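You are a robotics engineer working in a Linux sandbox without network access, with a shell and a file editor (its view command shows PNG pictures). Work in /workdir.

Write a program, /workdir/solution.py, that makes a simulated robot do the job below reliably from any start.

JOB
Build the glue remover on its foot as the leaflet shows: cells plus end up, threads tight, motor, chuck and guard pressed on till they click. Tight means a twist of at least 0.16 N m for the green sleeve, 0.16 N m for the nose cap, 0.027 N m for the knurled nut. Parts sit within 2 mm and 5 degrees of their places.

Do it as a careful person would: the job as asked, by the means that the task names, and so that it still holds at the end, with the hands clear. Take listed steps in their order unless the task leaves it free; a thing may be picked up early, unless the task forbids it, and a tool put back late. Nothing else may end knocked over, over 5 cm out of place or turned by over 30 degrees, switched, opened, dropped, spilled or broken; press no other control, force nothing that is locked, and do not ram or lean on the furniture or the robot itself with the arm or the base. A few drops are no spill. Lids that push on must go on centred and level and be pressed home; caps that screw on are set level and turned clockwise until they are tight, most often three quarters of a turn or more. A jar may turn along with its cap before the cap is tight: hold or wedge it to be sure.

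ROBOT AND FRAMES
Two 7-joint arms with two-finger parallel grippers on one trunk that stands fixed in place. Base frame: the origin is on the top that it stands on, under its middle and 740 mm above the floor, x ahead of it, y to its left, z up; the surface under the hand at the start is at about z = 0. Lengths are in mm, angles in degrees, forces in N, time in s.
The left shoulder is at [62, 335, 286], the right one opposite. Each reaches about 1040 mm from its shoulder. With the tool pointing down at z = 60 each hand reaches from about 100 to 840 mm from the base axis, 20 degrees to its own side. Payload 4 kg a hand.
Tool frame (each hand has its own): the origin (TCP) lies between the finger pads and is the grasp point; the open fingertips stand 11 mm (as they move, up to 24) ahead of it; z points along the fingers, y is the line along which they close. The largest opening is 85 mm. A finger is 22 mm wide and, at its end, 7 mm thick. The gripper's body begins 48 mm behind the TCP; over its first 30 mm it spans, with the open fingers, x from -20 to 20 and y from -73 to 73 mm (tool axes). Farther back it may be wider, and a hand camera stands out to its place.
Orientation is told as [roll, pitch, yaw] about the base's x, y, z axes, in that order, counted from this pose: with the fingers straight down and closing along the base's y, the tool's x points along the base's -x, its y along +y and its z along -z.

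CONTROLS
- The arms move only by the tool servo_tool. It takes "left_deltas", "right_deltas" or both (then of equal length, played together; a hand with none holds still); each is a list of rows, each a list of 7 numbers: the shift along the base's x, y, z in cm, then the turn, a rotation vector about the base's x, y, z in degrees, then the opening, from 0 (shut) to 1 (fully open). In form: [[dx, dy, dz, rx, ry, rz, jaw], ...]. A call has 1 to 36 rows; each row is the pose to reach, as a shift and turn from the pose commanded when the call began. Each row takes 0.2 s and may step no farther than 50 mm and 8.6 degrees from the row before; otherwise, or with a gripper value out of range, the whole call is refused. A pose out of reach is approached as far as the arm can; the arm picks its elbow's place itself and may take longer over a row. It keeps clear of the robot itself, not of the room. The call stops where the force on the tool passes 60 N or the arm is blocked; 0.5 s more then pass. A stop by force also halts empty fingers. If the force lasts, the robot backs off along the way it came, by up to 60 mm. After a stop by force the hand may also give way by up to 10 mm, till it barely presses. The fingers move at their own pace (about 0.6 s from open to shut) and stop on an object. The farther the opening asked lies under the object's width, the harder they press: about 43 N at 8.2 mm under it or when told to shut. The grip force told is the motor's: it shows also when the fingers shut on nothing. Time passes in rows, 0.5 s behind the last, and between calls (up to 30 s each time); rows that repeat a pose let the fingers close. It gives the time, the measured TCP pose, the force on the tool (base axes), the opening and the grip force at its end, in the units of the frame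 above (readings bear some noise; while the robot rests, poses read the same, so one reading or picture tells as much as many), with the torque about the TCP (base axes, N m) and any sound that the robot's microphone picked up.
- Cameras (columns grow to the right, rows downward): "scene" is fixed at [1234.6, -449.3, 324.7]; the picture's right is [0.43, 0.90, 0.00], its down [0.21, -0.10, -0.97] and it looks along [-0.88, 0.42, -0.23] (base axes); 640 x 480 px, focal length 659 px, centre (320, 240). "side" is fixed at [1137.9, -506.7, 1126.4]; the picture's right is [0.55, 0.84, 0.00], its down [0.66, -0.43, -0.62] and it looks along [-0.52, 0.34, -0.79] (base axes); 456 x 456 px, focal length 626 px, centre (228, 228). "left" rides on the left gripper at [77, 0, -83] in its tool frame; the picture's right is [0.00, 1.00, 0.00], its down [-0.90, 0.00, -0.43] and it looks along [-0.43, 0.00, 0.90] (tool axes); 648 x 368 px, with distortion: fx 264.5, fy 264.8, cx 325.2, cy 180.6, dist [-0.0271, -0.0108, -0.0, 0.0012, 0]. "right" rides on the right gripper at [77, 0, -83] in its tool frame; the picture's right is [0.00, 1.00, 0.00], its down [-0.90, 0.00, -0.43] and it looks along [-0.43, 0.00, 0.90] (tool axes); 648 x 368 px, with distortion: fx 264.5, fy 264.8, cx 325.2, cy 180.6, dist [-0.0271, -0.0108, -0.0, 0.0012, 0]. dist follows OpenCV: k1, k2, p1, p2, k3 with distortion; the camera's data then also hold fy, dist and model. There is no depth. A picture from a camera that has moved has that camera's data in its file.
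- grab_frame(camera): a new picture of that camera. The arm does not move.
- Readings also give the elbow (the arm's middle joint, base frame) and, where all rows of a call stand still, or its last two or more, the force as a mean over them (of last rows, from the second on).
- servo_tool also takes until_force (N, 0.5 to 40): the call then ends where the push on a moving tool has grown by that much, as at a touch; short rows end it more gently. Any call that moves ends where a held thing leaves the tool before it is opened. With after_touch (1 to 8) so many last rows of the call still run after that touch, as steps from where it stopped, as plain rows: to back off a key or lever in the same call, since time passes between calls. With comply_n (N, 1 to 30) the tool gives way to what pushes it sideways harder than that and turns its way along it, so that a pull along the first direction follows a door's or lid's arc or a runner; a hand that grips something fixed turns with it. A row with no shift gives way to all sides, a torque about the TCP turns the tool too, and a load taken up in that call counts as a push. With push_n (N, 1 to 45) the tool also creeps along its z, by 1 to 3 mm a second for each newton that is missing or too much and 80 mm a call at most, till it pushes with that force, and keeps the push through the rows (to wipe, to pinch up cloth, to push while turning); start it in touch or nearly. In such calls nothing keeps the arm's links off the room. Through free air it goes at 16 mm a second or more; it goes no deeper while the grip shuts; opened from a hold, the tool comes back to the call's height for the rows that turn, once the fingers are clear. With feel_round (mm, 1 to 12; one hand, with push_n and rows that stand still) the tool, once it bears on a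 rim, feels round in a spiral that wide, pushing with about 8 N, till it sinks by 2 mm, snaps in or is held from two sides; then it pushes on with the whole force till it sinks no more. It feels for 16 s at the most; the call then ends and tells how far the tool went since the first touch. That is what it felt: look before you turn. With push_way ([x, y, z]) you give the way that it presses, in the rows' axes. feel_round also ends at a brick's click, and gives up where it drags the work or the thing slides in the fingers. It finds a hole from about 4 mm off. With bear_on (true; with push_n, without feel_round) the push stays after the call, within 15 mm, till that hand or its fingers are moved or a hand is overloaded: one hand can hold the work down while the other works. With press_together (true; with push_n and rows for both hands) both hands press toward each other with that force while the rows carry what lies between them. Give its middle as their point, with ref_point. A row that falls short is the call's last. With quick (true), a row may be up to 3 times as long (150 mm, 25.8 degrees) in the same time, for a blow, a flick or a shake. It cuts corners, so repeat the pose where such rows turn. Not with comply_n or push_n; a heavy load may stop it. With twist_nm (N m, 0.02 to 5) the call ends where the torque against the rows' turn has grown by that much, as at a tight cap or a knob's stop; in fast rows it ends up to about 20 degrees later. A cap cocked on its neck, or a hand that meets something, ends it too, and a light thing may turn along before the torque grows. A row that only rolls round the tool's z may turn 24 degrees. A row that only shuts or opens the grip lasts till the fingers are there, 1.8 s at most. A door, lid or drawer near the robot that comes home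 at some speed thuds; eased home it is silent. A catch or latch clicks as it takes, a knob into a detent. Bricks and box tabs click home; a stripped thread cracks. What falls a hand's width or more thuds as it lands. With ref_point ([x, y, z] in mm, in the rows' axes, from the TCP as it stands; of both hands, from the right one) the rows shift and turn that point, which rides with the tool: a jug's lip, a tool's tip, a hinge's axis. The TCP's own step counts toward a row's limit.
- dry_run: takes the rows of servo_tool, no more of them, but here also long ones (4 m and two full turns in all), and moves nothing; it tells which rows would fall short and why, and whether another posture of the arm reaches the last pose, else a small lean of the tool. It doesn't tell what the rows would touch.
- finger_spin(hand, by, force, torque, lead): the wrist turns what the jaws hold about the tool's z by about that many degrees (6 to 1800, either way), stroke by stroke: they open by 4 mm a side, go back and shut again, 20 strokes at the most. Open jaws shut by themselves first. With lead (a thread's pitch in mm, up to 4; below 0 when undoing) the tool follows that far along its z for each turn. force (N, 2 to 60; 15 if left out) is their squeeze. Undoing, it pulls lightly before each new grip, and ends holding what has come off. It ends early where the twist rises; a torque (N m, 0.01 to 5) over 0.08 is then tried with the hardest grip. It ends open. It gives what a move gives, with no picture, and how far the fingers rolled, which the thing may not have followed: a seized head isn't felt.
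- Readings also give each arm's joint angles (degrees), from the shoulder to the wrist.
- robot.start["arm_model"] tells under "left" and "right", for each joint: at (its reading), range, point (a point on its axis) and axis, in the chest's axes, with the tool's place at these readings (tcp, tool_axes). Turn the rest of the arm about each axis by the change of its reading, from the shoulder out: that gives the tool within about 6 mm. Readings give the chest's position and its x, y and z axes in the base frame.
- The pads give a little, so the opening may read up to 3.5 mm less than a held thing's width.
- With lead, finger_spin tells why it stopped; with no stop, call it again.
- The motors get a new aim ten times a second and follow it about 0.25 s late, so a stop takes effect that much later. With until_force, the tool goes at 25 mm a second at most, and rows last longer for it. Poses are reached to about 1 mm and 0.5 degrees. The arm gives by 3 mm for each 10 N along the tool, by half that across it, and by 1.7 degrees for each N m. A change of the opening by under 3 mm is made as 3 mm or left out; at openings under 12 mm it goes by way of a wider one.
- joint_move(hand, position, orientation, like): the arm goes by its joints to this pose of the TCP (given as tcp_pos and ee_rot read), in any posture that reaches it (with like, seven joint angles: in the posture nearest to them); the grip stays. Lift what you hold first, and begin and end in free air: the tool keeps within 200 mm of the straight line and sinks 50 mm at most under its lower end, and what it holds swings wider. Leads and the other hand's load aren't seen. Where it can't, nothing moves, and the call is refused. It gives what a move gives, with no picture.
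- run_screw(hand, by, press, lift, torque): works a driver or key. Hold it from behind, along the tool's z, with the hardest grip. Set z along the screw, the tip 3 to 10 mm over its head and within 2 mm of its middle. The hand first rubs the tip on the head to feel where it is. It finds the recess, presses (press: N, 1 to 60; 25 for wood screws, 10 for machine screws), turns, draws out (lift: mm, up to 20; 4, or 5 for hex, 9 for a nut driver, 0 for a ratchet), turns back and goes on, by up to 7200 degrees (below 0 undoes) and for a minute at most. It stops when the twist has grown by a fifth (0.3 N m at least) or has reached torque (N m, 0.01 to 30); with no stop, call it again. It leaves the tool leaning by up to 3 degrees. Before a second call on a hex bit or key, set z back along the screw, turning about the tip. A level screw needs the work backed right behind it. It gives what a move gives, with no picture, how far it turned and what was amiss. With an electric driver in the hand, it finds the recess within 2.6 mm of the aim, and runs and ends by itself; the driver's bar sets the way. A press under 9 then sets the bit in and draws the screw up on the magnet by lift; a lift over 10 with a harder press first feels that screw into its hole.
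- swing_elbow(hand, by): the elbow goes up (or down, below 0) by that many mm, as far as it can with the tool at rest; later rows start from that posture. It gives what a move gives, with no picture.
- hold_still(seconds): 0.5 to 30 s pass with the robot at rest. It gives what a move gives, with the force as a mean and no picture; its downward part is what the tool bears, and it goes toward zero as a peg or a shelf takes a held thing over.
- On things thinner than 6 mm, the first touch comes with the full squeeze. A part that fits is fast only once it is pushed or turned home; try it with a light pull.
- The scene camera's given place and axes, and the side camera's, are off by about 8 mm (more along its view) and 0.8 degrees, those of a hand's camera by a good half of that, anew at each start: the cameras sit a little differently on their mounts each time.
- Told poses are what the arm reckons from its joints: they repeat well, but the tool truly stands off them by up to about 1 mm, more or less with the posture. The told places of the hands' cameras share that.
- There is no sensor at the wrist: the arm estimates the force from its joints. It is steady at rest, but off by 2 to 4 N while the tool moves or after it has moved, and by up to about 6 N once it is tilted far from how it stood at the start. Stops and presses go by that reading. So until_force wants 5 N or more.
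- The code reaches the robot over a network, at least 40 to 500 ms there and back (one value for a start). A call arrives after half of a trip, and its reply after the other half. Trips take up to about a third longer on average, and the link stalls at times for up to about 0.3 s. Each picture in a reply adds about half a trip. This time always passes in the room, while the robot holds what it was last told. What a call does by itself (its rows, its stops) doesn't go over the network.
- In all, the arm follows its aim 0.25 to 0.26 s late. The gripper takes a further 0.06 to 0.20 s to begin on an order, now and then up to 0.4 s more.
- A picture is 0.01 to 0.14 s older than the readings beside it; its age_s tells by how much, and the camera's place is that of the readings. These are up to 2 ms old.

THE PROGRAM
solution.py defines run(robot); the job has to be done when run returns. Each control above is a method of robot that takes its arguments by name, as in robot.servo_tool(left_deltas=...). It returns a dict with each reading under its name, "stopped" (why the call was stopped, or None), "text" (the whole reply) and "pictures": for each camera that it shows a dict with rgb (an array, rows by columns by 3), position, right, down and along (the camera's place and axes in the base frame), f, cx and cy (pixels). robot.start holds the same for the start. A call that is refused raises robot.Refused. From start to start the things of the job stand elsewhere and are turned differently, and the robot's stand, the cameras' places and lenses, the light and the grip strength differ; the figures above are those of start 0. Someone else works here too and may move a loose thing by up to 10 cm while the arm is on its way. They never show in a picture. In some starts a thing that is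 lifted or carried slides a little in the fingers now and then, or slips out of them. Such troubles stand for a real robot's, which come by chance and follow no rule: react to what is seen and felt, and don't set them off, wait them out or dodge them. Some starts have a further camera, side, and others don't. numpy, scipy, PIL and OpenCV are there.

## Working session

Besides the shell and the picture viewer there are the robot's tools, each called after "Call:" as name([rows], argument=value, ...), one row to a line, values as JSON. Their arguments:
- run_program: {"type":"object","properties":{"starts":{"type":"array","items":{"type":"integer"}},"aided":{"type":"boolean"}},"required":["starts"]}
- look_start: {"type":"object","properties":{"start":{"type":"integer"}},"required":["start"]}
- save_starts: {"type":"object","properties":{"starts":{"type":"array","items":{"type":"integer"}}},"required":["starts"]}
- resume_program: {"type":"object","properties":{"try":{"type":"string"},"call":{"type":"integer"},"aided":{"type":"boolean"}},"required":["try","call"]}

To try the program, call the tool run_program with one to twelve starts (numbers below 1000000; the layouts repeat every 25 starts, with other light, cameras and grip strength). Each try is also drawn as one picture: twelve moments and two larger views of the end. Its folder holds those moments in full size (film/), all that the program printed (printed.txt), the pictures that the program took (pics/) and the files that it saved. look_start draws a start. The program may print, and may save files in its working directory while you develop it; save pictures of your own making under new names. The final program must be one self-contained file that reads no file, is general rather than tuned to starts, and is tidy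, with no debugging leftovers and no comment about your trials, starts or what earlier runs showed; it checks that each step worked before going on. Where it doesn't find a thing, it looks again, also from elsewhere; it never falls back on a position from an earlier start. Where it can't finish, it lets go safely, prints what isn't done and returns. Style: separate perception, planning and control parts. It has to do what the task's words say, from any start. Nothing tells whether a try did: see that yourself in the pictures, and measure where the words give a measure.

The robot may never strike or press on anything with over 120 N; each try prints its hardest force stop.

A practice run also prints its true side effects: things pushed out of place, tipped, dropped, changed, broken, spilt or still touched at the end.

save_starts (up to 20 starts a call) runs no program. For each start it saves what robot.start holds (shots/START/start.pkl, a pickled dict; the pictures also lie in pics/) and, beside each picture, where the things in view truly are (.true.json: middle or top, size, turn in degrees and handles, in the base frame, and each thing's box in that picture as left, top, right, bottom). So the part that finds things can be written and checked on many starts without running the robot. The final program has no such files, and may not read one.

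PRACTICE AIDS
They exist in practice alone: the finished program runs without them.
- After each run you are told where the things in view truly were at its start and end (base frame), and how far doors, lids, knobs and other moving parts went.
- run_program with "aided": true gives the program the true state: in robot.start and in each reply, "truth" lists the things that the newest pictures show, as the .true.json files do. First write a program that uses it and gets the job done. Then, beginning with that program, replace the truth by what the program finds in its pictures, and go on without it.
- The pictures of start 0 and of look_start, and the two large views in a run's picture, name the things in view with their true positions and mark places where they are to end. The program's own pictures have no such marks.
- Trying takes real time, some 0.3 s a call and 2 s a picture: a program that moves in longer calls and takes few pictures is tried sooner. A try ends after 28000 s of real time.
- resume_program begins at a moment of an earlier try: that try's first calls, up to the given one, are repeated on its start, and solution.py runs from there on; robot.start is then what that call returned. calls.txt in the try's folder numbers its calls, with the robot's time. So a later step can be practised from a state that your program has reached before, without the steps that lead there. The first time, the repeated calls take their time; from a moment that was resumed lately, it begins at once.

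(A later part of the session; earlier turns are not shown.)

```bash
cd /workdir; cat src/70_control.py src/80_looking.py exp/log.py exp/d1.py tools/dev.py tools/build.py tools/rl.py tools/lay.py
```

```text
# ======================================================================================
# Control: one arm with its hand and camera
# ======================================================================================

class Setback(Exception):
    """A step didn't work; it may be tried again."""


class Arm:
    OPEN = 85.0

    def __init__(self, robot, side):
        self.robot, self.side = robot, side
        self.chain = Chain(robot.start, side)
        self._read(robot.start)
        self.aim, self.opening = self.pose, min(self.width, self.OPEN)
        first = View(robot.start["pictures"][side])
        self.told_camera, self.mat = self.pose.inv() @ first.told, first.mat
        self.mount, self.foot = Pose(), None

    def _read(self, reply):
        def reading(name):
            return np.array(reply[self.side + "_" + name], float)

        self.reply = reply
        self.pose = Pose(reading("tcp_pos"),
                         Rotation.from_euler("xyz", reading("ee_rot"), degrees=True).as_matrix() @ TOOL_DOWN)
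        self.q, self.force, self.torque = reading("joint angles"), reading("wrist_force"), reading("wrist_torque")
        self.width = float(reading("grip_width"))

    @property
    def camera(self):
        """The camera's pose in the tool frame."""
        return self.told_camera @ self.mount

    def said(self, word):
        return word in self.reply["text"]

    def view_of(self, picture):
        view = View(picture, self.mount, width=self.width, mat=self.mat)
        view.tool = view.told @ self.told_camera.inv()
        return view

    def look(self):
        return self.view_of(self.robot.grab_frame(camera=self.side)["pictures"][self.side])

    def play(self, poses, opening=None, **options):
        """Send these poses as rows. Returns why the arm stopped early, or None."""
        self.opening = self.opening if opening is None else float(np.clip(opening, 0, self.OPEN))
        for first in range(0, len(poses), 36):
            batch = poses[first:first + 36]
            rows = [[*map(float, (pose.p - self.aim.p) / 10), *map(float, rotvec(pose.R @ self.aim.R.T)),
                     self.opening / self.OPEN] for pose in batch]
            self._read(self.robot.servo_tool(**{self.side + "_deltas": rows}, **options))
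            stopped = self.reply["stopped"] or ("out of reach" if self.said("out of reach") else None)
            self.aim = self.pose if stopped or "push_n" in options else batch[-1]
            if stopped:
                return stopped
        return None

    def move(self, *goals, step=30.0, turn_step=6.0, rest=0, opening=None, **options):
        """Go through the goals in straight lines, then rest for some rows."""
        poses, last = [], self.aim
        for goal in goals:
            distance, angle = last.gap(goal)
            count = int(max(1, np.ceil(distance / step), np.ceil(angle / turn_step)))
            poses += [last.toward(goal, (k + 1) / count) for k in range(count)]
            last = goal
        return self.play(poses + [last] * rest, opening, **options)

    def grip(self, opening):
        self.play([self.aim] * 3, opening)
        return self.width

    def joint_move(self, q):
        pose = self.chain.pose(q)
        angles = Rotation.from_matrix(pose.R @ TOOL_DOWN).as_euler("xyz", degrees=True)
        self._read(self.robot.joint_move(hand=self.side, position=pose.p.tolist(), orientation=angles.tolist(),
                                         like=q.tolist()))
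        self.aim = self.pose if self.reply["stopped"] else pose
        if self.reply["stopped"]:
            raise Setback("the %s arm was stopped on its way: %s" % (self.side, self.reply["stopped"]))

    def follow(self, route):
        """Go through postures, in joint moves short enough for the tool to stay near their chord."""
        route = list(route)
        while route:
            p = self.chain.forward(np.linspace(self.q, route[0], 13))[0]
            bows = norm(p - np.linspace(p[0], p[-1], 13)).max() > 110 or p[:, 2].min() < p[[0, -1], 2].min() - 25
            try:
                if not bows:
                    self.joint_move(route[0])
                    route.pop(0)
                    continue
            except self.robot.Refused as refusal:
                if np.abs(route[0] - self.q).max() < 8:
                    raise Setback("a joint move of the %s arm was refused: %s" % (self.side, refusal))
            route.insert(0, (self.q + route[0]) / 2)
# ======================================================================================
# Control: both arms, getting about and looking
# ======================================================================================

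class Crew:
    """The two arms. One works at a time, while the other is parked."""

    def __init__(self, robot):
        self.arms = [Arm(robot, side) for side in ("left", "right")]
        views = [arm.view_of(robot.start["pictures"][arm.side]) for arm in self.arms]
        self.scene = Scene([View(robot.start["pictures"]["scene"]), *views], [arm.chain.shoulder for arm in self.arms])
        self.parking = {arm: parking_posture(arm.chain, self.scene.walls()) for arm in self.arms}
        self.arm = max(self.arms, key=self._elbow_room)

    def _elbow_room(self, arm):
        normal, offset = self.scene.walls()[0]
        shoulder = arm.chain.shoulder
        return min(offset - normal @ shoulder, 400) - abs(norm((self.scene.foot.p - shoulder)[:2]) - 470)

    def other(self, arm):
        return self.arms[arm is self.arms[0]]

    def obstacles(self, arm, but=None, parked=True):
        other = self.other(arm)
        points = [pose(shape.points) for shape, pose in self.scene.things(but)]
        if not self.scene.loose and self.scene.block is None:
            points.append(plan_grid(self.scene.foot, (-400, -300), (400, 300))[::8, ::8].reshape(-1, 3) + Z * 50)
        return Obstacles(arm.chain, self.scene.walls(), balls_of(other.chain, self.parking[other] if parked else other.q),
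                         np.vstack(points))

    def park(self, arm):
        if np.abs(arm.q - self.parking[arm])[:6].max() > 8:
            route = self.obstacles(arm, parked=False).route(arm.q, np.r_[self.parking[arm][:6], arm.q[6]])
            if route is None:
                raise Setback("the %s arm finds no way to its parking place" % arm.side)
            arm.follow(route)

    def use(self, arm):
        """Make this the working arm."""
        self.park(self.other(arm))
        self.arm = arm
        if arm.foot is None:
            self.calibrate(arm)

    def go(self, options, but=None, load=None):
        """Move to the first of these ranked postures that there is a way to. Gives its pose's index."""
        obstacles = self.obstacles(self.arm, but, parked=False)
        for _, index, q in options[:5]:
            route = obstacles.route(self.arm.q, q, load)
            if route is not None:
                self.arm.follow(route)
                return index
        raise Setback("the %s arm finds no way there" % self.arm.side)

    def view_options(self, arm, target, distance, slant, earlier=(), but=None):
        """Ranked postures for a clear view of the target, unlike the earlier ones."""
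        options = []
        for stretch in (1.0, 1.25, 1.6):
            poses, directions = viewpoints(arm.camera, target, distance * stretch)
            costs = np.abs(np.degrees(np.arccos(-directions[:, 2].clip(-1, 1))) - slant) / 30 + 3 * (stretch - 1)
            for view in earlier:
                costs += 3 * np.maximum(0, 1 - norm(directions - unit(target - view.camera.p)) / 0.75)
            sight = target - directions[:, None] * np.linspace(12, distance, 30)[:, None]
            for shape, pose in self.scene.things(but):
                costs += 4 * shape.contains(pose.local(sight)).any(1)
            options += ranked_postures(self.obstacles(arm), arm.q, poses, costs)
            if options and min(option[0] for option in options) < 2.5:
                break
        return sorted(options, key=lambda option: option[0])

    def observe(self, target, distance, slant, earlier=(), but=None):
        """A picture of the target, by the working arm if it can get a good one."""
        options = self.view_options(self.arm, target, distance, slant, earlier, but)
        if self.arm.foot is not None and (not options or options[0][0] > 5):
            others = self.view_options(self.other(self.arm), target, distance, slant, earlier, but)
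            if others and (not options or others[0][0] + 2.5 < options[0][0]):
                self.use(self.other(self.arm))
                options = self.view_options(self.arm, target, distance, slant, earlier, but)
        self.go(options)
        return self.arm.look()

    def calibrate(self, arm):
        """Learn how the camera sits on the hand and where the foot is, from the foot's screws."""
        scene, views, sightings = self.scene, [], []
        for count, (distance, slant) in enumerate([(300, 0), (185, 25), (185, 25), (185, 25), (185, 42), (185, 25)] * 2):
            view = self.observe(scene.foot(Z * 32), distance, slant, views[1:][-2:])
            views.append(view)
            score, seen = fit_foot_freely(view, scene.foot)
            if score < 0.4:
                continue
            sightings += [(view, index, pixel) for index, pixel in screw_pixels(view, seen)]
            if len(sightings) >= 3:
                arm.mount, foot, miss = solve_mount(sightings, scene.foot)
                view.camera = view.told @ arm.mount
                if self.other(arm).foot is None:
                    scene.foot = foot
                if count >= 5 and len(sightings) >= 18 and miss < 0.6:
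                    arm.foot = foot
                    return
        raise Setback("the %s camera could not be checked against the foot" % arm.side)
class Logged:
    def __init__(s,robot):
        s._r=robot;s.start=robot.start;s.Refused=robot.Refused;s._n=0
        if 'right_tcp_pos' not in s.start: s.start={**s.start,**robot.hold_still(seconds=.5)}
        if not {'left','right','scene'}<=set(s.start.get('pictures',{})):
            s.start=dict(s.start);s.start['pictures']={c:robot.grab_frame(camera=c)['pictures'][c] for c in('left','right','scene')}
        s._f=open('log.pkl','wb');s._dump('start',{},robot.start,0)
    def _dump(s,name,kw,o,dt):
        import pickle
        o=dict(o);o['pictures']={c:{**p,'rgb':cv2.imencode('.png',p['rgb'])[1]} for c,p in o.get('pictures',{}).items()}
        pickle.dump((s._n,name,kw,o,dt),s._f);s._f.flush()
    def __getattr__(s,name):
        fn=getattr(s._r,name)
        def call(**kw):
            import time
            t=time.time();o=s.last=fn(**kw);s._n+=1;s._dump(name,kw,o,time.time()-t);return o
        return call
def run(robot):
    import time,pickle
    robot=Logged(robot);t0=time.time();C=Crew(robot);S=C.scene;T={}
    def note(tag):
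        pass
    C.use(C.arm);note('cal')
    V=[];tags=[]
    def seen(tag):
        tags.append((robot._n,tag))
        for t in robot.last['truth']:
            k=t['name']
            if k=='purple cell':
                k=next((n for n in('cell0','cell1') if n in T and norm(np.array(T[n]['centre'])-t['centre'])<15),'cell1' if 'cell0' in T else 'cell0')
            T[k]=t
    for x,y in((-280,-130),(0,-130),(280,-130),(280,110),(0,110),(-280,110)):
        try: V.append(C.observe(S.foot([x,y,0]),330,0));seen('survey');note('survey')
        except Setback as e: print('fail',x,y,e)
    NM=dict(zip(['cell0','cell1','contact bridge','round board','motor cup','silver motor','green sleeve','nose cap','brass chuck','steel rod','knurled nut','rod guard'],PARTS))
    def sync():
        for n,p in NM.items():
            if n in T:
                t=T[n];z=max(0,t['centre'][2]-p.radius if t['tilt']>45 else t['foot_top_z'][0]);S.loose[p]=p.resting('side' if t['tilt']>45 else 'up',[*t['centre'][:2],z],t['yaw']-90*(n=='rod guard'))
        if 'parts block' in T: S.block=upright([*T['parts block']['centre'][:2],0],T['parts block']['yaw'])
    sync();todo=list(NM.values());[print('missing',p.name) for p in todo if p not in S.loose];todo=[p for p in todo if p in S.loose]
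    while todo:
        p=min(todo,key=lambda p:norm(S.loose[p].p-C.arm.pose.p));todo.remove(p);W=[]
        for k in range(2):
            try: W.append(C.observe(S.loose[p](p.shape.middle),165,25,W,p));seen(p.name);sync();note(p.name)
            except Setback as e: print('fail',p.name,e)
    pickle.dump((tags,{a.side:(a.mount.p,a.mount.R,a.foot and (a.foot.p,a.foot.R)) for a in C.arms},(S.leaflet.p,S.leaflet.R)),open('meta.pkl','wb'))
import sys,time;sys.path.insert(0,'/workdir/tools')
from rl import *
import build
open('/tmp/devsrc.py','w').write(build.source())
exec(compile(build.source(),'/tmp/devsrc.py','exec'))
M0=Pose([0.52,5.79,4.9],turn([-0.21,0.13,-0.13]))
def tool_of(o,h): return Pose(o[h+'_tcp_pos'],Rotation.from_euler('xyz',o[h+'_ee_rot'],degrees=True).as_matrix()@TOOL_DOWN)
def views_of(n,h='right',mount=M0):
    V=[];last=None
    for k,name,kw,o,dt in load(n):
        if h+'_tcp_pos' in o: last=o
        if k and h in o['pictures']:
            v=View(o['pictures'][h],mount,tool_of(last,h),last[h+'_grip_width']);v.call=k;v.truth=o.get('truth');V.append(v)
    return V
def draw(v,items,centre=None,half=None,px=380,gam=.75,label='',others=()):
    if centre is None: centre=items[0][1](items[0][0].middle)
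    half=half or items[0][0].reach*1.25
    c=v.project(np.array(centre,float));s=px/2/(half*v.scale(centre))
    A=np.array([[s,0,px/2-s*c[0]],[0,s,px/2-s*c[1]]])
    im=cv2.warpAffine(v.rgb,A,(px,px),flags=cv2.INTER_CUBIC);im=(255*(im.clip(0,255)/255)**gam).astype(np.uint8)[...,::-1].copy()
    for sh,po in items:
        _,u,n,w=outline_in(v,sh,po,others)
        for a in u@A[:,:2].T+A[:,2]: cv2.circle(im,(int(a[0]*16),int(a[1]*16)),14,(0,0,255),-1,cv2.LINE_AA,4)
    cv2.putText(im,label,(3,14),0,.45,(0,255,255),1);return im
def save(ims,cols,f='/workdir/v/a.png'):
    ims=list(ims)
    while len(ims)%cols: ims.append(ims[0]*0)
    cv2.imwrite(f,np.vstack([np.hstack(ims[i:i+cols]) for i in range(0,len(ims),cols)]))
def lie(shape,c,yaw):
    R=turn(Z*yaw)@turn(Y*90);return Pose(np.array(c,float)-R@shape.middle,R)
SH={'purple cell':'CELL','contact bridge':'BRIDGE','round board':'BOARD','motor cup':'CUP','steel rod':'ROD','silver motor':'MOTOR','green sleeve':'SLEEVE','nose cap':'CAP','brass chuck':'CHUCK','knurled nut':'NUT','rod guard':'GUARD','parts block':'BLOCK'}
def true_pose(t):
    s=globals()[SH[t['name']]]
    if t['tilt']>45: return s,lie(s,t['centre'],t['yaw']-(90 if t['name']=='rod guard' else 0))
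    return s,upright([*t['centre'][:2],t['foot_top_z'][0]],t['yaw'])
def start_of(i):
    import pickle;return pickle.load(open(f'/workdir/shots/{i}/start.pkl','rb'))
def start_views(s):
    return {c:View(p,None,*((tool_of(s,c),85.) if c in('left','right') else ())) for c,p in s['pictures'].items()}
def all_views(n,mounts={}):
    """hand views of a run, with .call .truth .side"""
    L=load(n);s=L[0][3];V=[];last={h:s for h in('left','right')}
    mat={h:mat_tint(s['pictures'][h]['rgb']) for h in last};cam={h:tool_of(s,h).inv()@View(s['pictures'][h]).told for h in last}
    for k,name,kw,o,dt in L[1:]:
        for h in last:
            if h+'_tcp_pos' in o: last[h]=o
            if h in o['pictures']:
                v=View(o['pictures'][h],mounts.get(h),None,last[h][h+'_grip_width'],mat[h]);v.tool=v.told@cam[h].inv();v.call=k;v.truth=o.get('truth');v.side=h;V.append(v)
    return V
def data(n):
    import pickle
    tags,m,leaf=pickle.load(open(rundir(n)+'/meta.pkl','rb'));tags=dict(tags);V=all_views(n,{h:Pose(*m[h][:2]) for h in m})
    for v in V: v.tag=tags.get(v.call,'cal')
    return V,Pose(*next(m[h][2] for h in m if m[h][2])),Pose(*leaf)
DATA=['29_3','29_17']+['30_%d'%i for i in(0,2,5,6,7,9,12,13,15,18,20)]
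NM=dict(zip(['purple cell','purple cell','contact bridge','round board','motor cup','silver motor','green sleeve','nose cap','brass chuck','steel rod','knurled nut','rod guard'],PARTS))
def tpose(t):
    if t['name']=='parts block': return BLOCK,upright([*t['centre'][:2],0],t['yaw'])
    p=NM[t['name']];side=45<t['tilt']<135;z=t['centre'][2]-p.radius if side else t['foot_top_z'][0]
    z=0 if z<2 else PLATE_TOP if 12<z<15 else z
    return p.shape,p.resting('side' if side else 'up' if t['tilt']<90 else 'down',[*t['centre'][:2],z],t['yaw']-90*(t['name']=='rod guard' and side))
def remount(n):
    import pickle,json,os
    f=rundir(n)+'/meta.pkl';tags,m,leaf=pickle.load(open(f,'rb'));V=[v for v in all_views(n) if v.call not in dict(tags)]
    for h in m:
        if not m[h][2]: continue
        F=Pose(*m[h][2]);S=[]
        for v in V:
            if v.side==h: v.camera=v.told@Pose(*m[h][:2]);r,q=settle([v],FOOT,F,[4,4,4,1,1,1]);S+=[(v,*e) for e in screw_pixels(v,q)]
        a,b,e=solve_mount(S,F);print(n,h,len(S),a,rotvec(a.R),b,round(e,2));m[h]=(a.p,a.R,(b.p,b.R))
    pickle.dump((tags,m,leaf),open(f,'wb'))
def scene_of(F,Lf):
    S=Scene.__new__(Scene);S.foot,S.leaflet,S.block,S.loose,S.built=F,Lf,None,{},{};S.posts=[(POST,Pose(p)) for p in([0,0,0],[60,330,0],[60,-330,0])];return S
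import sys,glob
# build.py [extra files...]: src + extras -> solution.py
def source(extra=()): return '\n\n\n'.join(open(f).read().strip('\n') for f in sorted(glob.glob('/workdir/src/*.py'))+list(extra))+'\n'
if __name__=='__main__':
    s=source(sys.argv[1:]);compile(s,'solution.py','exec');open('/workdir/solution.py','w').write(s);print(len(s.split('\n')),'lines')
import pickle,cv2,glob,numpy as np
np.set_printoptions(precision=2,suppress=True,linewidth=170)
def rundir(n):
    a,*b=str(n).split('_');return sorted(glob.glob(f'/workdir/runs/{int(a):03d}_'+(f'start{b[0]}' if b else '*')))[0]
def load(n,pics=True):
    out=[]
    with open(rundir(n)+'/log.pkl','rb') as f:
        while True:
            try: e=pickle.load(f)
            except Exception: break
            if pics:
                for p in e[3].get('pictures',{}).values(): p['rgb']=cv2.imdecode(p['rgb'],1)
            out.append(e)
    return out
import pickle,json,glob,numpy as np,cv2
def things(i):
    T={}
    for f in glob.glob(f'/workdir/shots/{i}/pics/*.true.json'):
        for t in json.load(open(f))['things']:
            T[(t['name'],tuple(t['centre']))]=t
    return [T[k] for k in sorted(T)]
if __name__=='__main__':
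    col={'brass chuck':(0,180,220),'contact bridge':(160,200,200),'green sleeve':(0,160,0),'knurled nut':(90,90,90),'leaflet':(200,200,200),'motor cup':(0,80,230),'nose cap':(0,0,0),'parts block':(60,120,170),'purple cell':(160,0,120),'rod guard':(255,160,120),'round board':(0,90,0),'silver motor':(130,130,130),'steel rod':(0,0,255)}
    S=0.36;W=np.full((5*380,5*380,3),255,np.uint8)
    for i in range(25):
        im=np.full((380,380,3),255,np.uint8)
        P=lambda x,y:(int(190-y*S),int(370-x*S))
        for y in(330,-330):cv2.circle(im,P(60,y),int(46*S),(0,0,0),1)
        cv2.circle(im,P(0,0),int(50*S),(0,0,0),1)
        for t in things(i):
            x,y,z=t['centre'];a=np.radians(t['yaw']);sx,sy,sz=t['size']
            if t['tilt']>45: sx=sz
            if t['tilt']>45 or t['name'] in('leaflet','parts block'):
                c,s=np.cos(a),np.sin(a)
                pts=[P(x+c*u*sx/2-s*v*sy/2,y+s*u*sx/2+c*v*sy/2) for u,v in((1,1),(1,-1),(-1,-1),(-1,1))]
                cv2.fillPoly(im,[np.array(pts)],col[t['name']])
            else: cv2.circle(im,P(x,y),max(1,int(sx/2*S)),col[t['name']],-1)
            exp=90 if t['name'] in('brass chuck','green sleeve','rod guard','silver motor') else 0
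            if abs(t['tilt']-exp)>2 or (t['foot_top_z'][0]>0 and t['name'] not in('round board','steel rod')):print(i,t)
        print(i,len(things(i)),end='; ')
        cv2.putText(im,str(i),(5,20),0,0.7,(0,0,0));im[0]=0;im[:,0]=0
        W[380*(i//5):380*(i//5+1),380*(i%5):380*(i%5+1)]=im
    cv2.imwrite('v/a.png',W)
    for i in(0,25,50,1,26):
        print(i,[(t['name'][-5:],t['centre'][:2],t['yaw']) for t in things(i)][:6])
```

```bash
cd /workdir; cat /tmp/t8.py; echo ------; cat /tmp/t10.py; echo -----; cat /tmp/t10b.py; echo -----; cat exp/x.py
```

```text
exec(open('tools/dev.py').read())
from lay import things
ORDER=sorted(PARTS,key=lambda p:-p.shape.areas.sum())
for n in DATA[int(sys.argv[1])::2]:
    t0=time.time();V,F,Lf=data(n);V=[v for v in V if v.tag=='survey'];T=things(int(n[3:]));r,Lf=search_leaflet(V,F);L=[t for t in T if t['name']=='leaflet'][0];S=scene_of(F,Lf);grid=plan_grid(F,TABLE_LOW+15,[685,300])
    fits=sorted(S._block_fits(V,grid),key=lambda f:-f[0]);S.block=fits[0][1];out='%s leaf %.2f %.0f'%(n,r,norm(Lf.p[:2]-L['centre'][:2]))
    for part in ORDER:
        fits=sorted((fit_resting(V,part,g,S.near(g.p,part),min(12,part.shape.reach/2)) for g in S._guesses(part,V,grid)),key=lambda f:-f[0])
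        tp=[tpose(t)[1] for t in T if t['name'] in NM and NM[t['name']].shape is part.shape]
        ok=[min(norm(f[1](Z*part.centre)-q(Z*part.centre))+100*(abs(f[1].axis@q.axis)<.9) for q in tp)<7 for f in fits]
        good=[f for f,o in zip(fits,ok) if o];bad=[f for f,o in zip(fits,ok) if not o]
        out+=' %s %.0f/%.0f%s'%(part.name.split()[-1][:4],100*good[0][0] if good else -1,100*bad[0][0] if bad else 0,'!' if not good or not ok[0] else '')
        if good: S.loose[part]=good[0][1]
    print(out,round(time.time()-t0),flush=True)
------
exec(open('tools/dev.py').read())
import pickle
R={}
for n in DATA[int(sys.argv[1])::2]:
    A,F,Lf=data(n);r,Lf=search_leaflet([v for v in A if v.tag=='survey'],F)
    for part in PARTS:
        V=[v for v in A if v.tag==part.name]
        if len(V)<2: continue
        S=scene_of(F,Lf);c=V[1].camera.p+V[1].camera.axis*165;T=[t for t in V[1].truth if t['name']!='leaflet']
        me=min((t for t in T if t['name'] in NM and NM[t['name']].shape is part.shape),key=lambda t:norm(c-t['centre']),default=None)
        if me is None or not any(t['name']==me['name'] and norm(np.array(t['centre'])-me['centre'])<2 for t in V[0].truth): print(n,part.name,'moved');continue
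        for t in T:
            if t['name']=='parts block': S.block=tpose(t)[1]
            elif t is not me: S.loose[PARTS[part is PARTS[0]] if t['name']=='purple cell' else NM[t['name']]]=tpose(t)[1]
        q=tpose(me)[1];grid=plan_grid(upright(q.p*[1,1,0]),(-140,-140),(140,140))
        fits=sorted((fit_resting(V,part,g,S.near(g.p,part),min(12,part.shape.reach/2)) for g in S._guesses(part,V,grid)),key=lambda f:-f[0])
        ok=[norm(f[1](Z*part.centre)-q(Z*part.centre))+100*(abs(f[1].axis@q.axis)<.9)<7 for f in fits]
        good=[f for f,o in zip(fits,ok) if o];bad=[f for f,o in zip(fits,ok) if not o]
        e=[n,good[0][0] if good else -1,bad[0][0] if bad else 0]
        if good:
            g=good[0][1];h=fit_resting(V,part,part.reversed(g),S.near(g.p,part),3);a,b=(good[0],h) if g.axis@q.axis>0 else (h,good[0])
            e+=[a[0]-b[0],norm((a[1](part.shape.middle)-q(part.shape.middle))[:2]),wrap(a[1].yaw-q.yaw,180) if part.keyed else wrap(heading(a[1].axis)-heading(q.axis)) if way_of(q)=='side' else 0]
        R.setdefault(part.name.split()[-1],[]).append(e+[0]*(6-len(e)))
pickle.dump(R,open('/tmp/r%s.pkl'%sys.argv[1],'wb'))
-----
import pickle,numpy as np
A,B=(pickle.load(open('/tmp/r%d.pkl'%i,'rb')) for i in(0,1))
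for k in A:
    e=A[k]+B[k];print(k)
    if k=='cell': print('     ',[x[0] for x in e[::2]]);e=e[::2]
    for j,(nm,m) in enumerate((('true',100),('false',100),('flip',100),('dist',10),('yaw',1))):
        if j<4 or any(x[5] for x in e): print('  %5s'%nm,' '.join('%4.0f'%(x[j+1]*m) for x in e))
-----
np.set_printoptions(precision=2,suppress=True,linewidth=170)
def truth(o,name): return [t for t in o['truth'] if t['name']==name]
def lie(shape,c,yaw):
    R=turn(Z*yaw)@turn(Y*90);return Pose(np.array(c,float)-R@shape.middle,R)
def show(A,tag=''):
    ex=' | '.join(l for l in A.reply['text'].split('\n') if not l.startswith(('left_','right_','chest','truth','clock')) and 'joints allow' not in l)
    print(tag,A.pose.p,'e',A.pose.p-A.aim.p,'F',A.force,'T',A.torque,'w',A.width,A.reply[A.side+'_gripper_force'],ex[:400])
FOOT0=upright([399.3,-35.2,.4],.1)
def setup(robot):
    robot=Logged(robot);A=Arm(robot,'right');L=Arm(robot,'left');A.mount=Pose([0.52,5.79,4.9],turn([-0.21,0.13,-0.13]))
    return robot,A,L
def obst(A,L,tower=0):
    pts=[upright([426,291,0],2)(LEAFLET.points),FOOT0(FOOT.points),upright([623,-28,0],-11)(BLOCK.points),FOOT0(disc(24,0,tower+30,'any').faces(5)[0][0])]+[FOOT0(f[0]) for f in disc(24,0,tower+30,'any').faces(5)]
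    other=np.vstack([np.c_[L.chain.balls(L.q)[0],L.chain.radii],L.chain.base])
    return Obstacles(A.chain,[(Y,440),(-X,280)],other,np.vstack(pts))
def goto(A,L,goal,up=90,tower=0,final=True):
    """joint route to above the goal, then down"""
    O=obst(A,L,tower);h=goal.shifted(Z*up)
    _,q=A.chain.postures([goal])
    if not len(q): raise Setback('no posture')
    q2,ok=A.chain.solve(h.p,h.R,q)
    ok&=(A.chain.slack(q2)>2)&(O.arm_gap(q2)>5)&(O.arm_gap(q,False)>10)
    c=A.chain.awkwardness(q)+np.abs(q2-A.q).max(1)/300+1e3*~ok
    if c.min()>500: raise Setback('no posture')
    A.follow(O.route(A.q,q2[c.argmin()]))
    if final: A.move(goal,rest=1)
def top(p,yaw,tilt=0): return Pose(p,turn(Z*yaw)@turn(Y*tilt)@TOOL_DOWN)
def pt(A,name,robot): 
    for t in truth(A.reply,name): print('   truth',name,t['centre'],t['yaw'],t['tilt'],t['foot_top_z'])
def nudge(A,goal,tol=.2,n=4):
    for k in range(n):
        e=goal.p-A.pose.p
        if norm(e[:2])<tol: break
        A.move(A.aim.shifted(e*.8),rest=2)
    print('   nudged',k,goal.p-A.pose.p)
def feel(A,push=12,r=3,**kw):
    t=A.reply['clock'];A.play([A.aim]*3,push_n=push,feel_round=r,**kw);show(A,'feel %.1fs'%(A.reply['clock']-t))
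def inspect(A,shape,pose,name,free=[2,2,2,9,9,3],h=None):
    vs=[];p=pose.p+[0,0,h or shape.high[2]+55];y0=heading(-A.aim.R[:,0])
    for dy in(0,50):
        A.move(top(p,y0+dy*(1 if A.q[6]>0 else -1)),rest=2);vs.append(A.look())
    q=refine(vs,shape,pose,free,reaches=(5,4,3,2,2,1.5,1.5));print('inspect',name,q,'tilt',rotvec(swing(Z,q.axis)),'yaw',round(q.yaw,1),edge_score(vs,shape,q));A.play([A.aim]);pt(A,name,None);return q

def grasp(alpha,h,roll=0,d=6,w=30):
    """tool pose in the part frame: contact at height h on the axis, d from the tips"""
    R=turn(Z*roll)@turn(Y*alpha)@TOOL_DOWN;return Pose(Z*h-R[:,2]*(fingertip(w)-d),R)
def best(A,poses):
    i,q=A.chain.postures(poses);c=A.chain.awkwardness(q)+np.abs(q-A.q).max(1)/300;k=c.argmin();print('best',i[k],q[k],c[k]);return i[k]
def standup(A,L,shape,p,name,h,w,where,d=None,alphas=(45,55,65,35),tower=60,op=None,S=None):
    S=S or [upright([*where,3],r) for r in range(0,360,20)]
    d=d or min(w/2-5,9)
    A.grip(op or w+17)
    cand=[]
    for a in alphas:
        for G in(grasp(a,h,180,d,w),grasp(-a,h,0,d,w)):
            if w<20: G=G.shifted(G.R[:,0]*np.sign(-G.R[0,0])*min(8,abs(90-a)/4))
            i,q=A.chain.postures([p@G])
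            if not len(i): continue
            j,q2=A.chain.postures([s@G for s in S])
            if not len(j): continue
            O=obst(A,L,tower)
            c=A.chain.awkwardness(q)[:,None]+A.chain.awkwardness(q2)+np.abs(q[:,None]-q2).max(2)/300+abs(a-45)/100+10*(O.arm_gap(q,False)<12)[:,None]+10*(O.arm_gap(q2,False)<12)+np.array([10*(O.hand_gap([s@G],hand_boxes(w,w+17))<3 or (s@G)(box_corners(hand_boxes(w,w+17)))[:,2].min()<5) for s in S])[j]+10*(O.hand_gap([p@G],hand_boxes(w,op or w+17))<.5 or (p@G)(box_corners(hand_boxes(w,w+17)))[:,2].min()<.5)
            k=np.unravel_index(c.argmin(),c.shape);cand.append((c.min(),a,G,S[j[k[1]]]))
    c,a,G,seat=min(cand,key=lambda e:e[0]);print('standup',c,a)
    g=p@G;goto(A,L,g.shifted(Z*40),tower=tower);v=A.look();p=refine([v],shape,p,[2,2,.01,.01,.01,3]);print(p,heading(p.axis),edge_score([v],shape,p))
    g=p@G;A.move(g.shifted(Z*8));A.move(g,rest=1,until_force=8);show(A,'at');A.grip(0);show(A,'shut');A.look();held=A.pose.inv()@p
    A.move(A.aim.shifted(Z*100),rest=1);v=A.look();h=v.tool.inv()@refine([v],shape,v.tool@held,[1,1,1,2,2,2]);print('held',held,h,rotvec(h.R@held.R.T));held=h
    g=seat@held.inv();goto(A,L,g,80,tower);v=A.look();h=v.tool.inv()@refine([v],shape,v.tool@held,[1,1,1,2,2,2]);print('held',h,rotvec(h.R@held.R.T))
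    A.move(A.aim.shifted(-Z*8),step=1,until_force=5);show(A,'down');print('bottom',A.pose@held);p=A.pose@held
    A.grip(w+12);A.move(A.aim.shifted(-A.aim.axis*50),rest=1);A.look();A.move(A.aim.shifted(Z*60));pt(A,name,None)
    return upright([*p.p[:2],.2]) if p.axis[2]>.7 else p
def toppick(A,L,shape,p,h,d,w,tower=60,rolls=range(0,360,30),op=None):
    G=[grasp(0,h,r,d,w) for r in rolls];G=G[best(A,[p@g for g in G])];A.grip(op or w+16)
    goto(A,L,(p@G).shifted(Z*40),30,tower=tower);v=A.look();A.play([A.aim]);t=min(A.reply['truth'],key=lambda t:norm(np.array(t['centre'])-p(shape.middle)));p.p[:2]=np.array(t['centre'][:2])-[.7,.3];p=refine([v],shape,p,[2,2,.01,.01,.01,.01]);print(p,edge_score([v],shape,p))
    A.move(p@G,rest=1);show(A,'at');A.grip(0);show(A,'shut');A.look();held=A.pose.inv()@p
    A.move(A.aim.shifted(Z*100),rest=1);v=A.look();h=v.tool.inv()@refine([v],shape,v.tool@held,[1,1,.01,1,1,.01]);print('held',held,h,rotvec(h.R@held.R.T));return h
def over(A,L,held,p,yaw=0,tower=60):
    g=top([0,0,0],yaw);R=swing((g@held).axis,Z);g=g.turned(R);g=g.shifted(np.array(p)-(g@held).p);goto(A,L,g.shifted(Z*40),20,tower);A.look();A.move(g,rest=1);nudge(A,g);A.look()

def pickq(A,L,G,gap=20):
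    O=obst(A,L,80);i,q=A.chain.postures(G)
    if not len(i): return 99,None,None
    c=A.chain.awkwardness(q)+np.abs(q-A.q).max(1)/300+99*(O.arm_gap(q)<gap);k=c.argmin();return c[k],G[i[k]],q[k]
def underside(A,L,held):
    out=[]
    for P in([520,-120,380.],[450,-150,420.]):
      for d in(unit([0,1,0]),unit([0,1,.4]),unit([.5,1,.3]),unit([-.5,1,.3])):
        c,g,q=pickq(A,L,[Pose(P,swing(Z,-d)@turn(Z*r))@held.inv() for r in range(0,360,30)])
        R=swing(-Z,-d)@TOOL_DOWN;G=[Pose(P+d*170-turn(d*r)@R@[72,0,-83],turn(d*r)@R) for r in range(0,360,30)]
        c2=pickq(L,A,G)[0];out.append((c+c2,q,G,d))
    c,q,G,d=min(out,key=lambda e:e[0]);print(c,d)
    if c>50: return
    A.follow(obst(A,L,80).route(A.q,q));c,g,q=pickq(L,A,G,5);print(c)
    if c>50: return
    L.follow(obst(L,A,80).route(L.q,q));L.look();L.move(g.shifted(-d*70),rest=2);L.look();L.move(g.shifted(-d*70+g.R[:,0]*50),rest=2);L.look();L.move(g)
def spin(A,tag='',**kw):
    t=A.reply['clock'];A._read(A.robot.finger_spin(hand=A.side,**kw));A.aim=A.pose;A.opening=A.width;A.robot.last_spin=A.reply['text'];show(A,'spin %s %.1fs yaw %.1f'%(kw,A.reply['clock']-t,heading(-A.pose.R[:,0])))
```

View /workdir/start0/pics/000_scene.png

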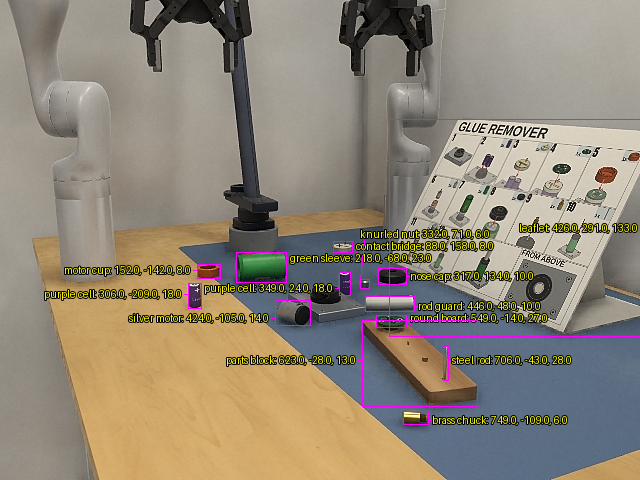

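```bash
cd /workdir; python3 tools/lay.py | cut -c1-260 | head -20; ls runs | tail -20; du -sh runs; df -h /workdir | tail -1
```

```text
0 14; 1 14; 2 14; 3 {'name': 'knurled nut', 'centre': [423.0, 68.0, 22.0], 'size': [14.0, 14.0, 12.0], 'yaw': -169.0, 'tilt': 0, 'foot_top_z': [16.0, 28.0], 'box': [244, 106, 256, 117]}
3 14; 4 14; 5 13; 6 14; 7 14; 8 14; 9 14; 10 14; 11 14; 12 14; 13 {'name': 'knurled nut', 'centre': [543.0, -53.0, 20.0], 'size': [14.0, 14.0, 12.0], 'yaw': 92.0, 'tilt': 0, 'foot_top_z': [14.0, 26.0], 'box': [184, 182, 194, 192]}
13 14; 14 14; 15 {'name': 'knurled nut', 'centre': [573.0, 81.0, 7.0], 'size': [14.0, 14.0, 12.0], 'yaw': -1.0, 'tilt': 90, 'foot_top_z': [-3.0, 17.0], 'box': [272, 197, 281, 206]}
15 14; 16 14; 17 14; 18 14; 19 14; 20 14; 21 14; 22 14; 23 14; 24 14; 0 [('chuck', [749.0, -109.0], 58.0), ('ridge', [88.0, 158.0], 36.0), ('leeve', [218.0, -68.0], -100.0), ('d nut', [332.0, 71.0], 109.0), ('aflet', [426.0, 291.0], 2.0), ('r cup', [152.0, -14
25 [('chuck', [749.0, -109.0], 58.0), ('ridge', [88.0, 158.0], 36.0), ('leeve', [218.0, -68.0], -100.0), ('d nut', [332.0, 71.0], 109.0), ('aflet', [426.0, 291.0], 2.0), ('r cup', [152.0, -142.0], -91.0)]
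50 [('chuck', [749.0, -109.0], 58.0), ('ridge', [88.0, 158.0], 36.0), ('leeve', [218.0, -68.0], -100.0), ('d nut', [332.0, 71.0], 109.0), ('aflet', [426.0, 291.0], 2.0), ('r cup', [152.0, -142.0], -91.0)]
1 [('chuck', [731.0, -122.0], 68.0), ('ridge', [271.0, 97.0], 97.0), ('leeve', [515.0, -157.0], 111.0), ('d nut', [620.0, -127.0], -35.0), ('aflet', [603.0, 275.0], 6.0), ('r cup', [164.0, -41.0], 1.0)]
26 [('chuck', [731.0, -122.0], 68.0), ('ridge', [271.0, 97.0], 97.0), ('leeve', [515.0, -157.0], 111.0), ('d nut', [620.0, -127.0], -35.0), ('aflet', [603.0, 275.0], 6.0), ('r cup', [164.0, -41.0], 1.0)]
023_start0
024_start0
025_start0
026_start0
027_start0
028_start0
029_start17
029_start3
030_start0
030_start12
030_start13
030_start15
030_start18
030_start2
030_start20
030_start24
030_start5
030_start6
030_start7
030_start9
622M	runs
/dev/vda        252G  2.2G   80G   3% /
```

View /workdir/v/a.png

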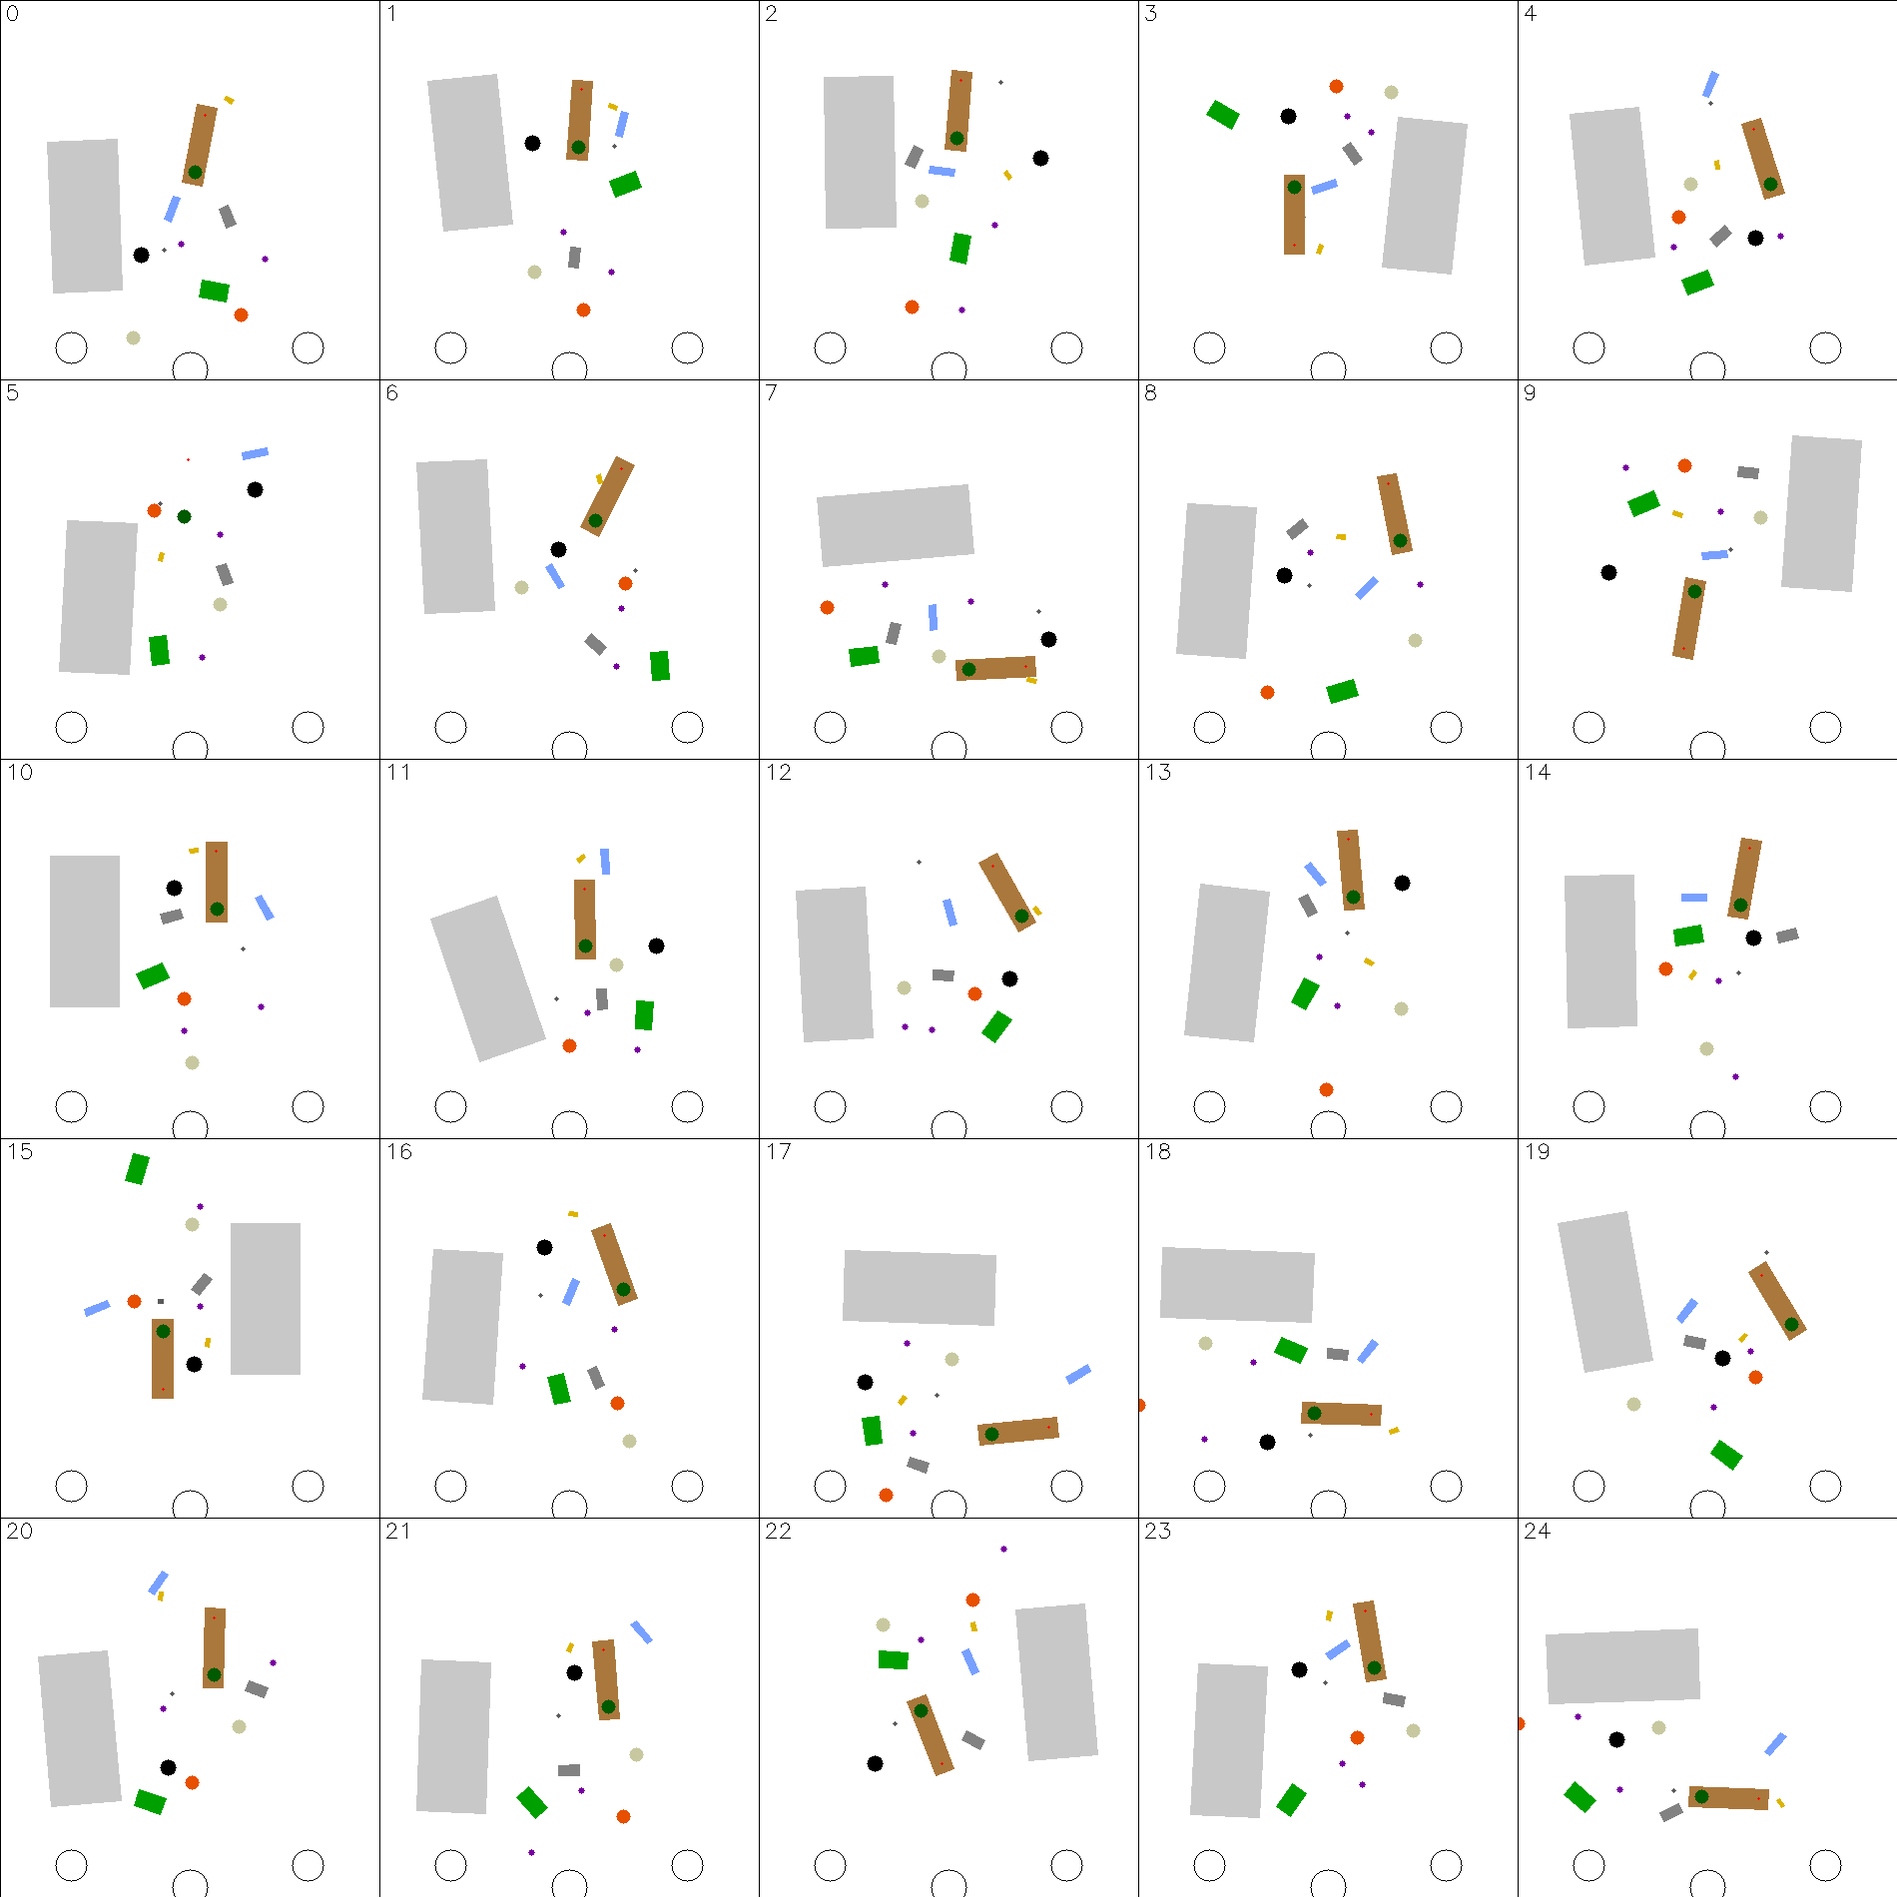

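```bash
cd /workdir; cat tools/feet.json; echo; sed -n 1,40p runs/028_start0/printed.txt | cut -c1-300; cat exp/e16.py | cut -c1-260
```

```text
{"0": [391.9, -35.4, -0.1], "1": [499.4, -27.2, -0.6], "2": [500.2, -24.4, 0.3], "3": [604.0, 29.4, 179.7], "4": [498.0, -33.7, -0.1], "5": [491.9, -27.5, 0.4], "6": [497.8, -30.6, -0.0], "7": [312.4, 51.2, -90.1], "8": [499.3, -37.5, -0.3], "9": [605.3, 40.7, 179.1], "10": [498.7, -34.0, -0.1], "11": [398.6, -30.5, 0.2], "12": [496.0, -26.6, -0.1], "13": [502.7, -39.1, -0.4], "14": [494.6, -32.9, -0.0], "15": [596.5, 33.3, 178.7], "16": [503.4, -39.3, 0.4], "17": [260.6, 9.3, -90.6], "18": [319.8, 143.9, -89.8], "19": [498.3, -40.8, 0.3], "20": [502.4, -35.0, 0.4], "21": [400.0, -35.8, -1.2], "22": [599.3, 31.6, -179.8], "23": [497.5, -35.0, -0.2], "24": [314.8, 143.0, -89.8]}
   nudged 3 [-0.3  0.   0.3]
touch [400.4 -34.8 205.3] e [0. 0. 0.] F [-0.1  0.4  0.1] T [-0.03  0.02  0.14] w 0.0 32.9 stopped in row 8 (right hand): the force on the tool changed by as much as was asked; the commanded pose now lies on the row's line, as far along as the tool got
top 181.20000000000002
press [398.9 -35.4 205.3] e [-0.87 -0.32  1.5 ] F [ 1.3 -0.3  4.3] T [0.11 0.15 0.14] w 0.0 32.7 
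   truth rod guard [399.0, -35.0, 146.0] 17.0 1 [111.0, 182.0]
press [399.8 -34.6 204.7] e [-0.39  0.34  2.4 ] F [-0.3 -0.1  7.4] T [ 0.06 -0.13  0.15] w 0.0 33.4 
   truth rod guard [400.0, -35.0, 146.0] 17.0 0 [111.0, 181.0]
press [399.9 -34.8 204.6] e [-0.08  0.56  3.8 ] F [ 0.5 -0.1  9.4] T [ 0.07 -0.03  0.14] w 0.0 32.9 
   truth rod guard [400.0, -35.0, 146.0] 17.0 0 [111.0, 181.0]
press [399.4 -35.1 204.5] e [-0.3   0.54  5.2 ] F [ 0.8 -1.1 11.6] T [0.25 0.01 0.07] w 0.0 33.2 
   truth rod guard [399.0, -35.0, 146.0] 17.0 0 [111.0, 181.0]
press [400.  -34.9 204.4] e [0.23 0.81 6.6 ] F [ 0.9  0.  14.4] T [0.01 0.07 0.09] w 0.0 32.7 
   truth rod guard [400.0, -35.0, 146.0] 17.0 0 [111.0, 181.0]
press [399.6 -34.9 204.3] e [0.18 1.02 8.  ] F [ 1.  -0.3 15.5] T [0.09 0.05 0.1 ] w 0.0 32.6 
   truth rod guard [400.0, -35.0, 146.0] 17.0 0 [111.0, 181.0]
press [400.2 -35.3 203.6] e [0.85 0.83 8.8 ] F [-1.  -0.8 16.6] T [ 0.21 -0.26  0.09] w 0.0 33.5 heard: snap
   truth rod guard [400.0, -35.0, 145.0] 17.0 0 [110.0, 180.0]
inspect rod guard (399.1, -34.5, 110.5) tilt [0.21 0.78 0.  ] yaw 0.0 0.5776317941623922
   truth rod guard [400.0, -35.0, 145.0] 17.0 0 [110.0, 180.0]
0.9221131607672526
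0.46051808918853676
0.5828714051448198
0.5749428973315052
def run(robot):
    robot,A,L=setup(robot);g=top([399.5,-35.2,181+24.1+5],-60)
    A.move(g.shifted(Z*15),opening=0,rest=4);A.move(g,rest=1);nudge(A,g)
    A.move(A.aim.shifted(-Z*10),step=1,until_force=5);show(A,'touch');print('top',A.pose.p[2]-24.1)
    for k in range(14):
        e=g.p-A.pose.p;e[2]=-1.5;A.move(A.aim.shifted(e*[.7,.7,1]),rest=2);show(A,'press');pt(A,'rod guard',robot)
        if A.said('heard') or A.force[2]>48: break
    A.move(A.aim.shifted(Z*30),opening=0);A.grip(85);inspect(A,GUARD,upright([399.6,-35.3,110]),'rod guard',[1,1,1,3,3,.01])
    A.move(A.aim.shifted(Z*60))
    lf=upright([426,291,0],2)@Pose([0,-22,132.5],turn(X*60.3))
    for u,v in((-110,60),(90,60),(-110,-50),(90,-50)):
        P=lf([u,v,0]);n=lf.axis;out=[]
        for r in(0,180):
            R=turn(n*r)@swing(-Z,-n)@turn(Z*90)@TOOL_DOWN;out.append(Pose(P+n*165-R@[40,0,-83],R))
        c,g,q=pickq(A,L,out,5);print(c)
        if c<50: A.follow(obst(A,L,160).route(A.q,q));A.play([A.aim]*2);A.look()
```

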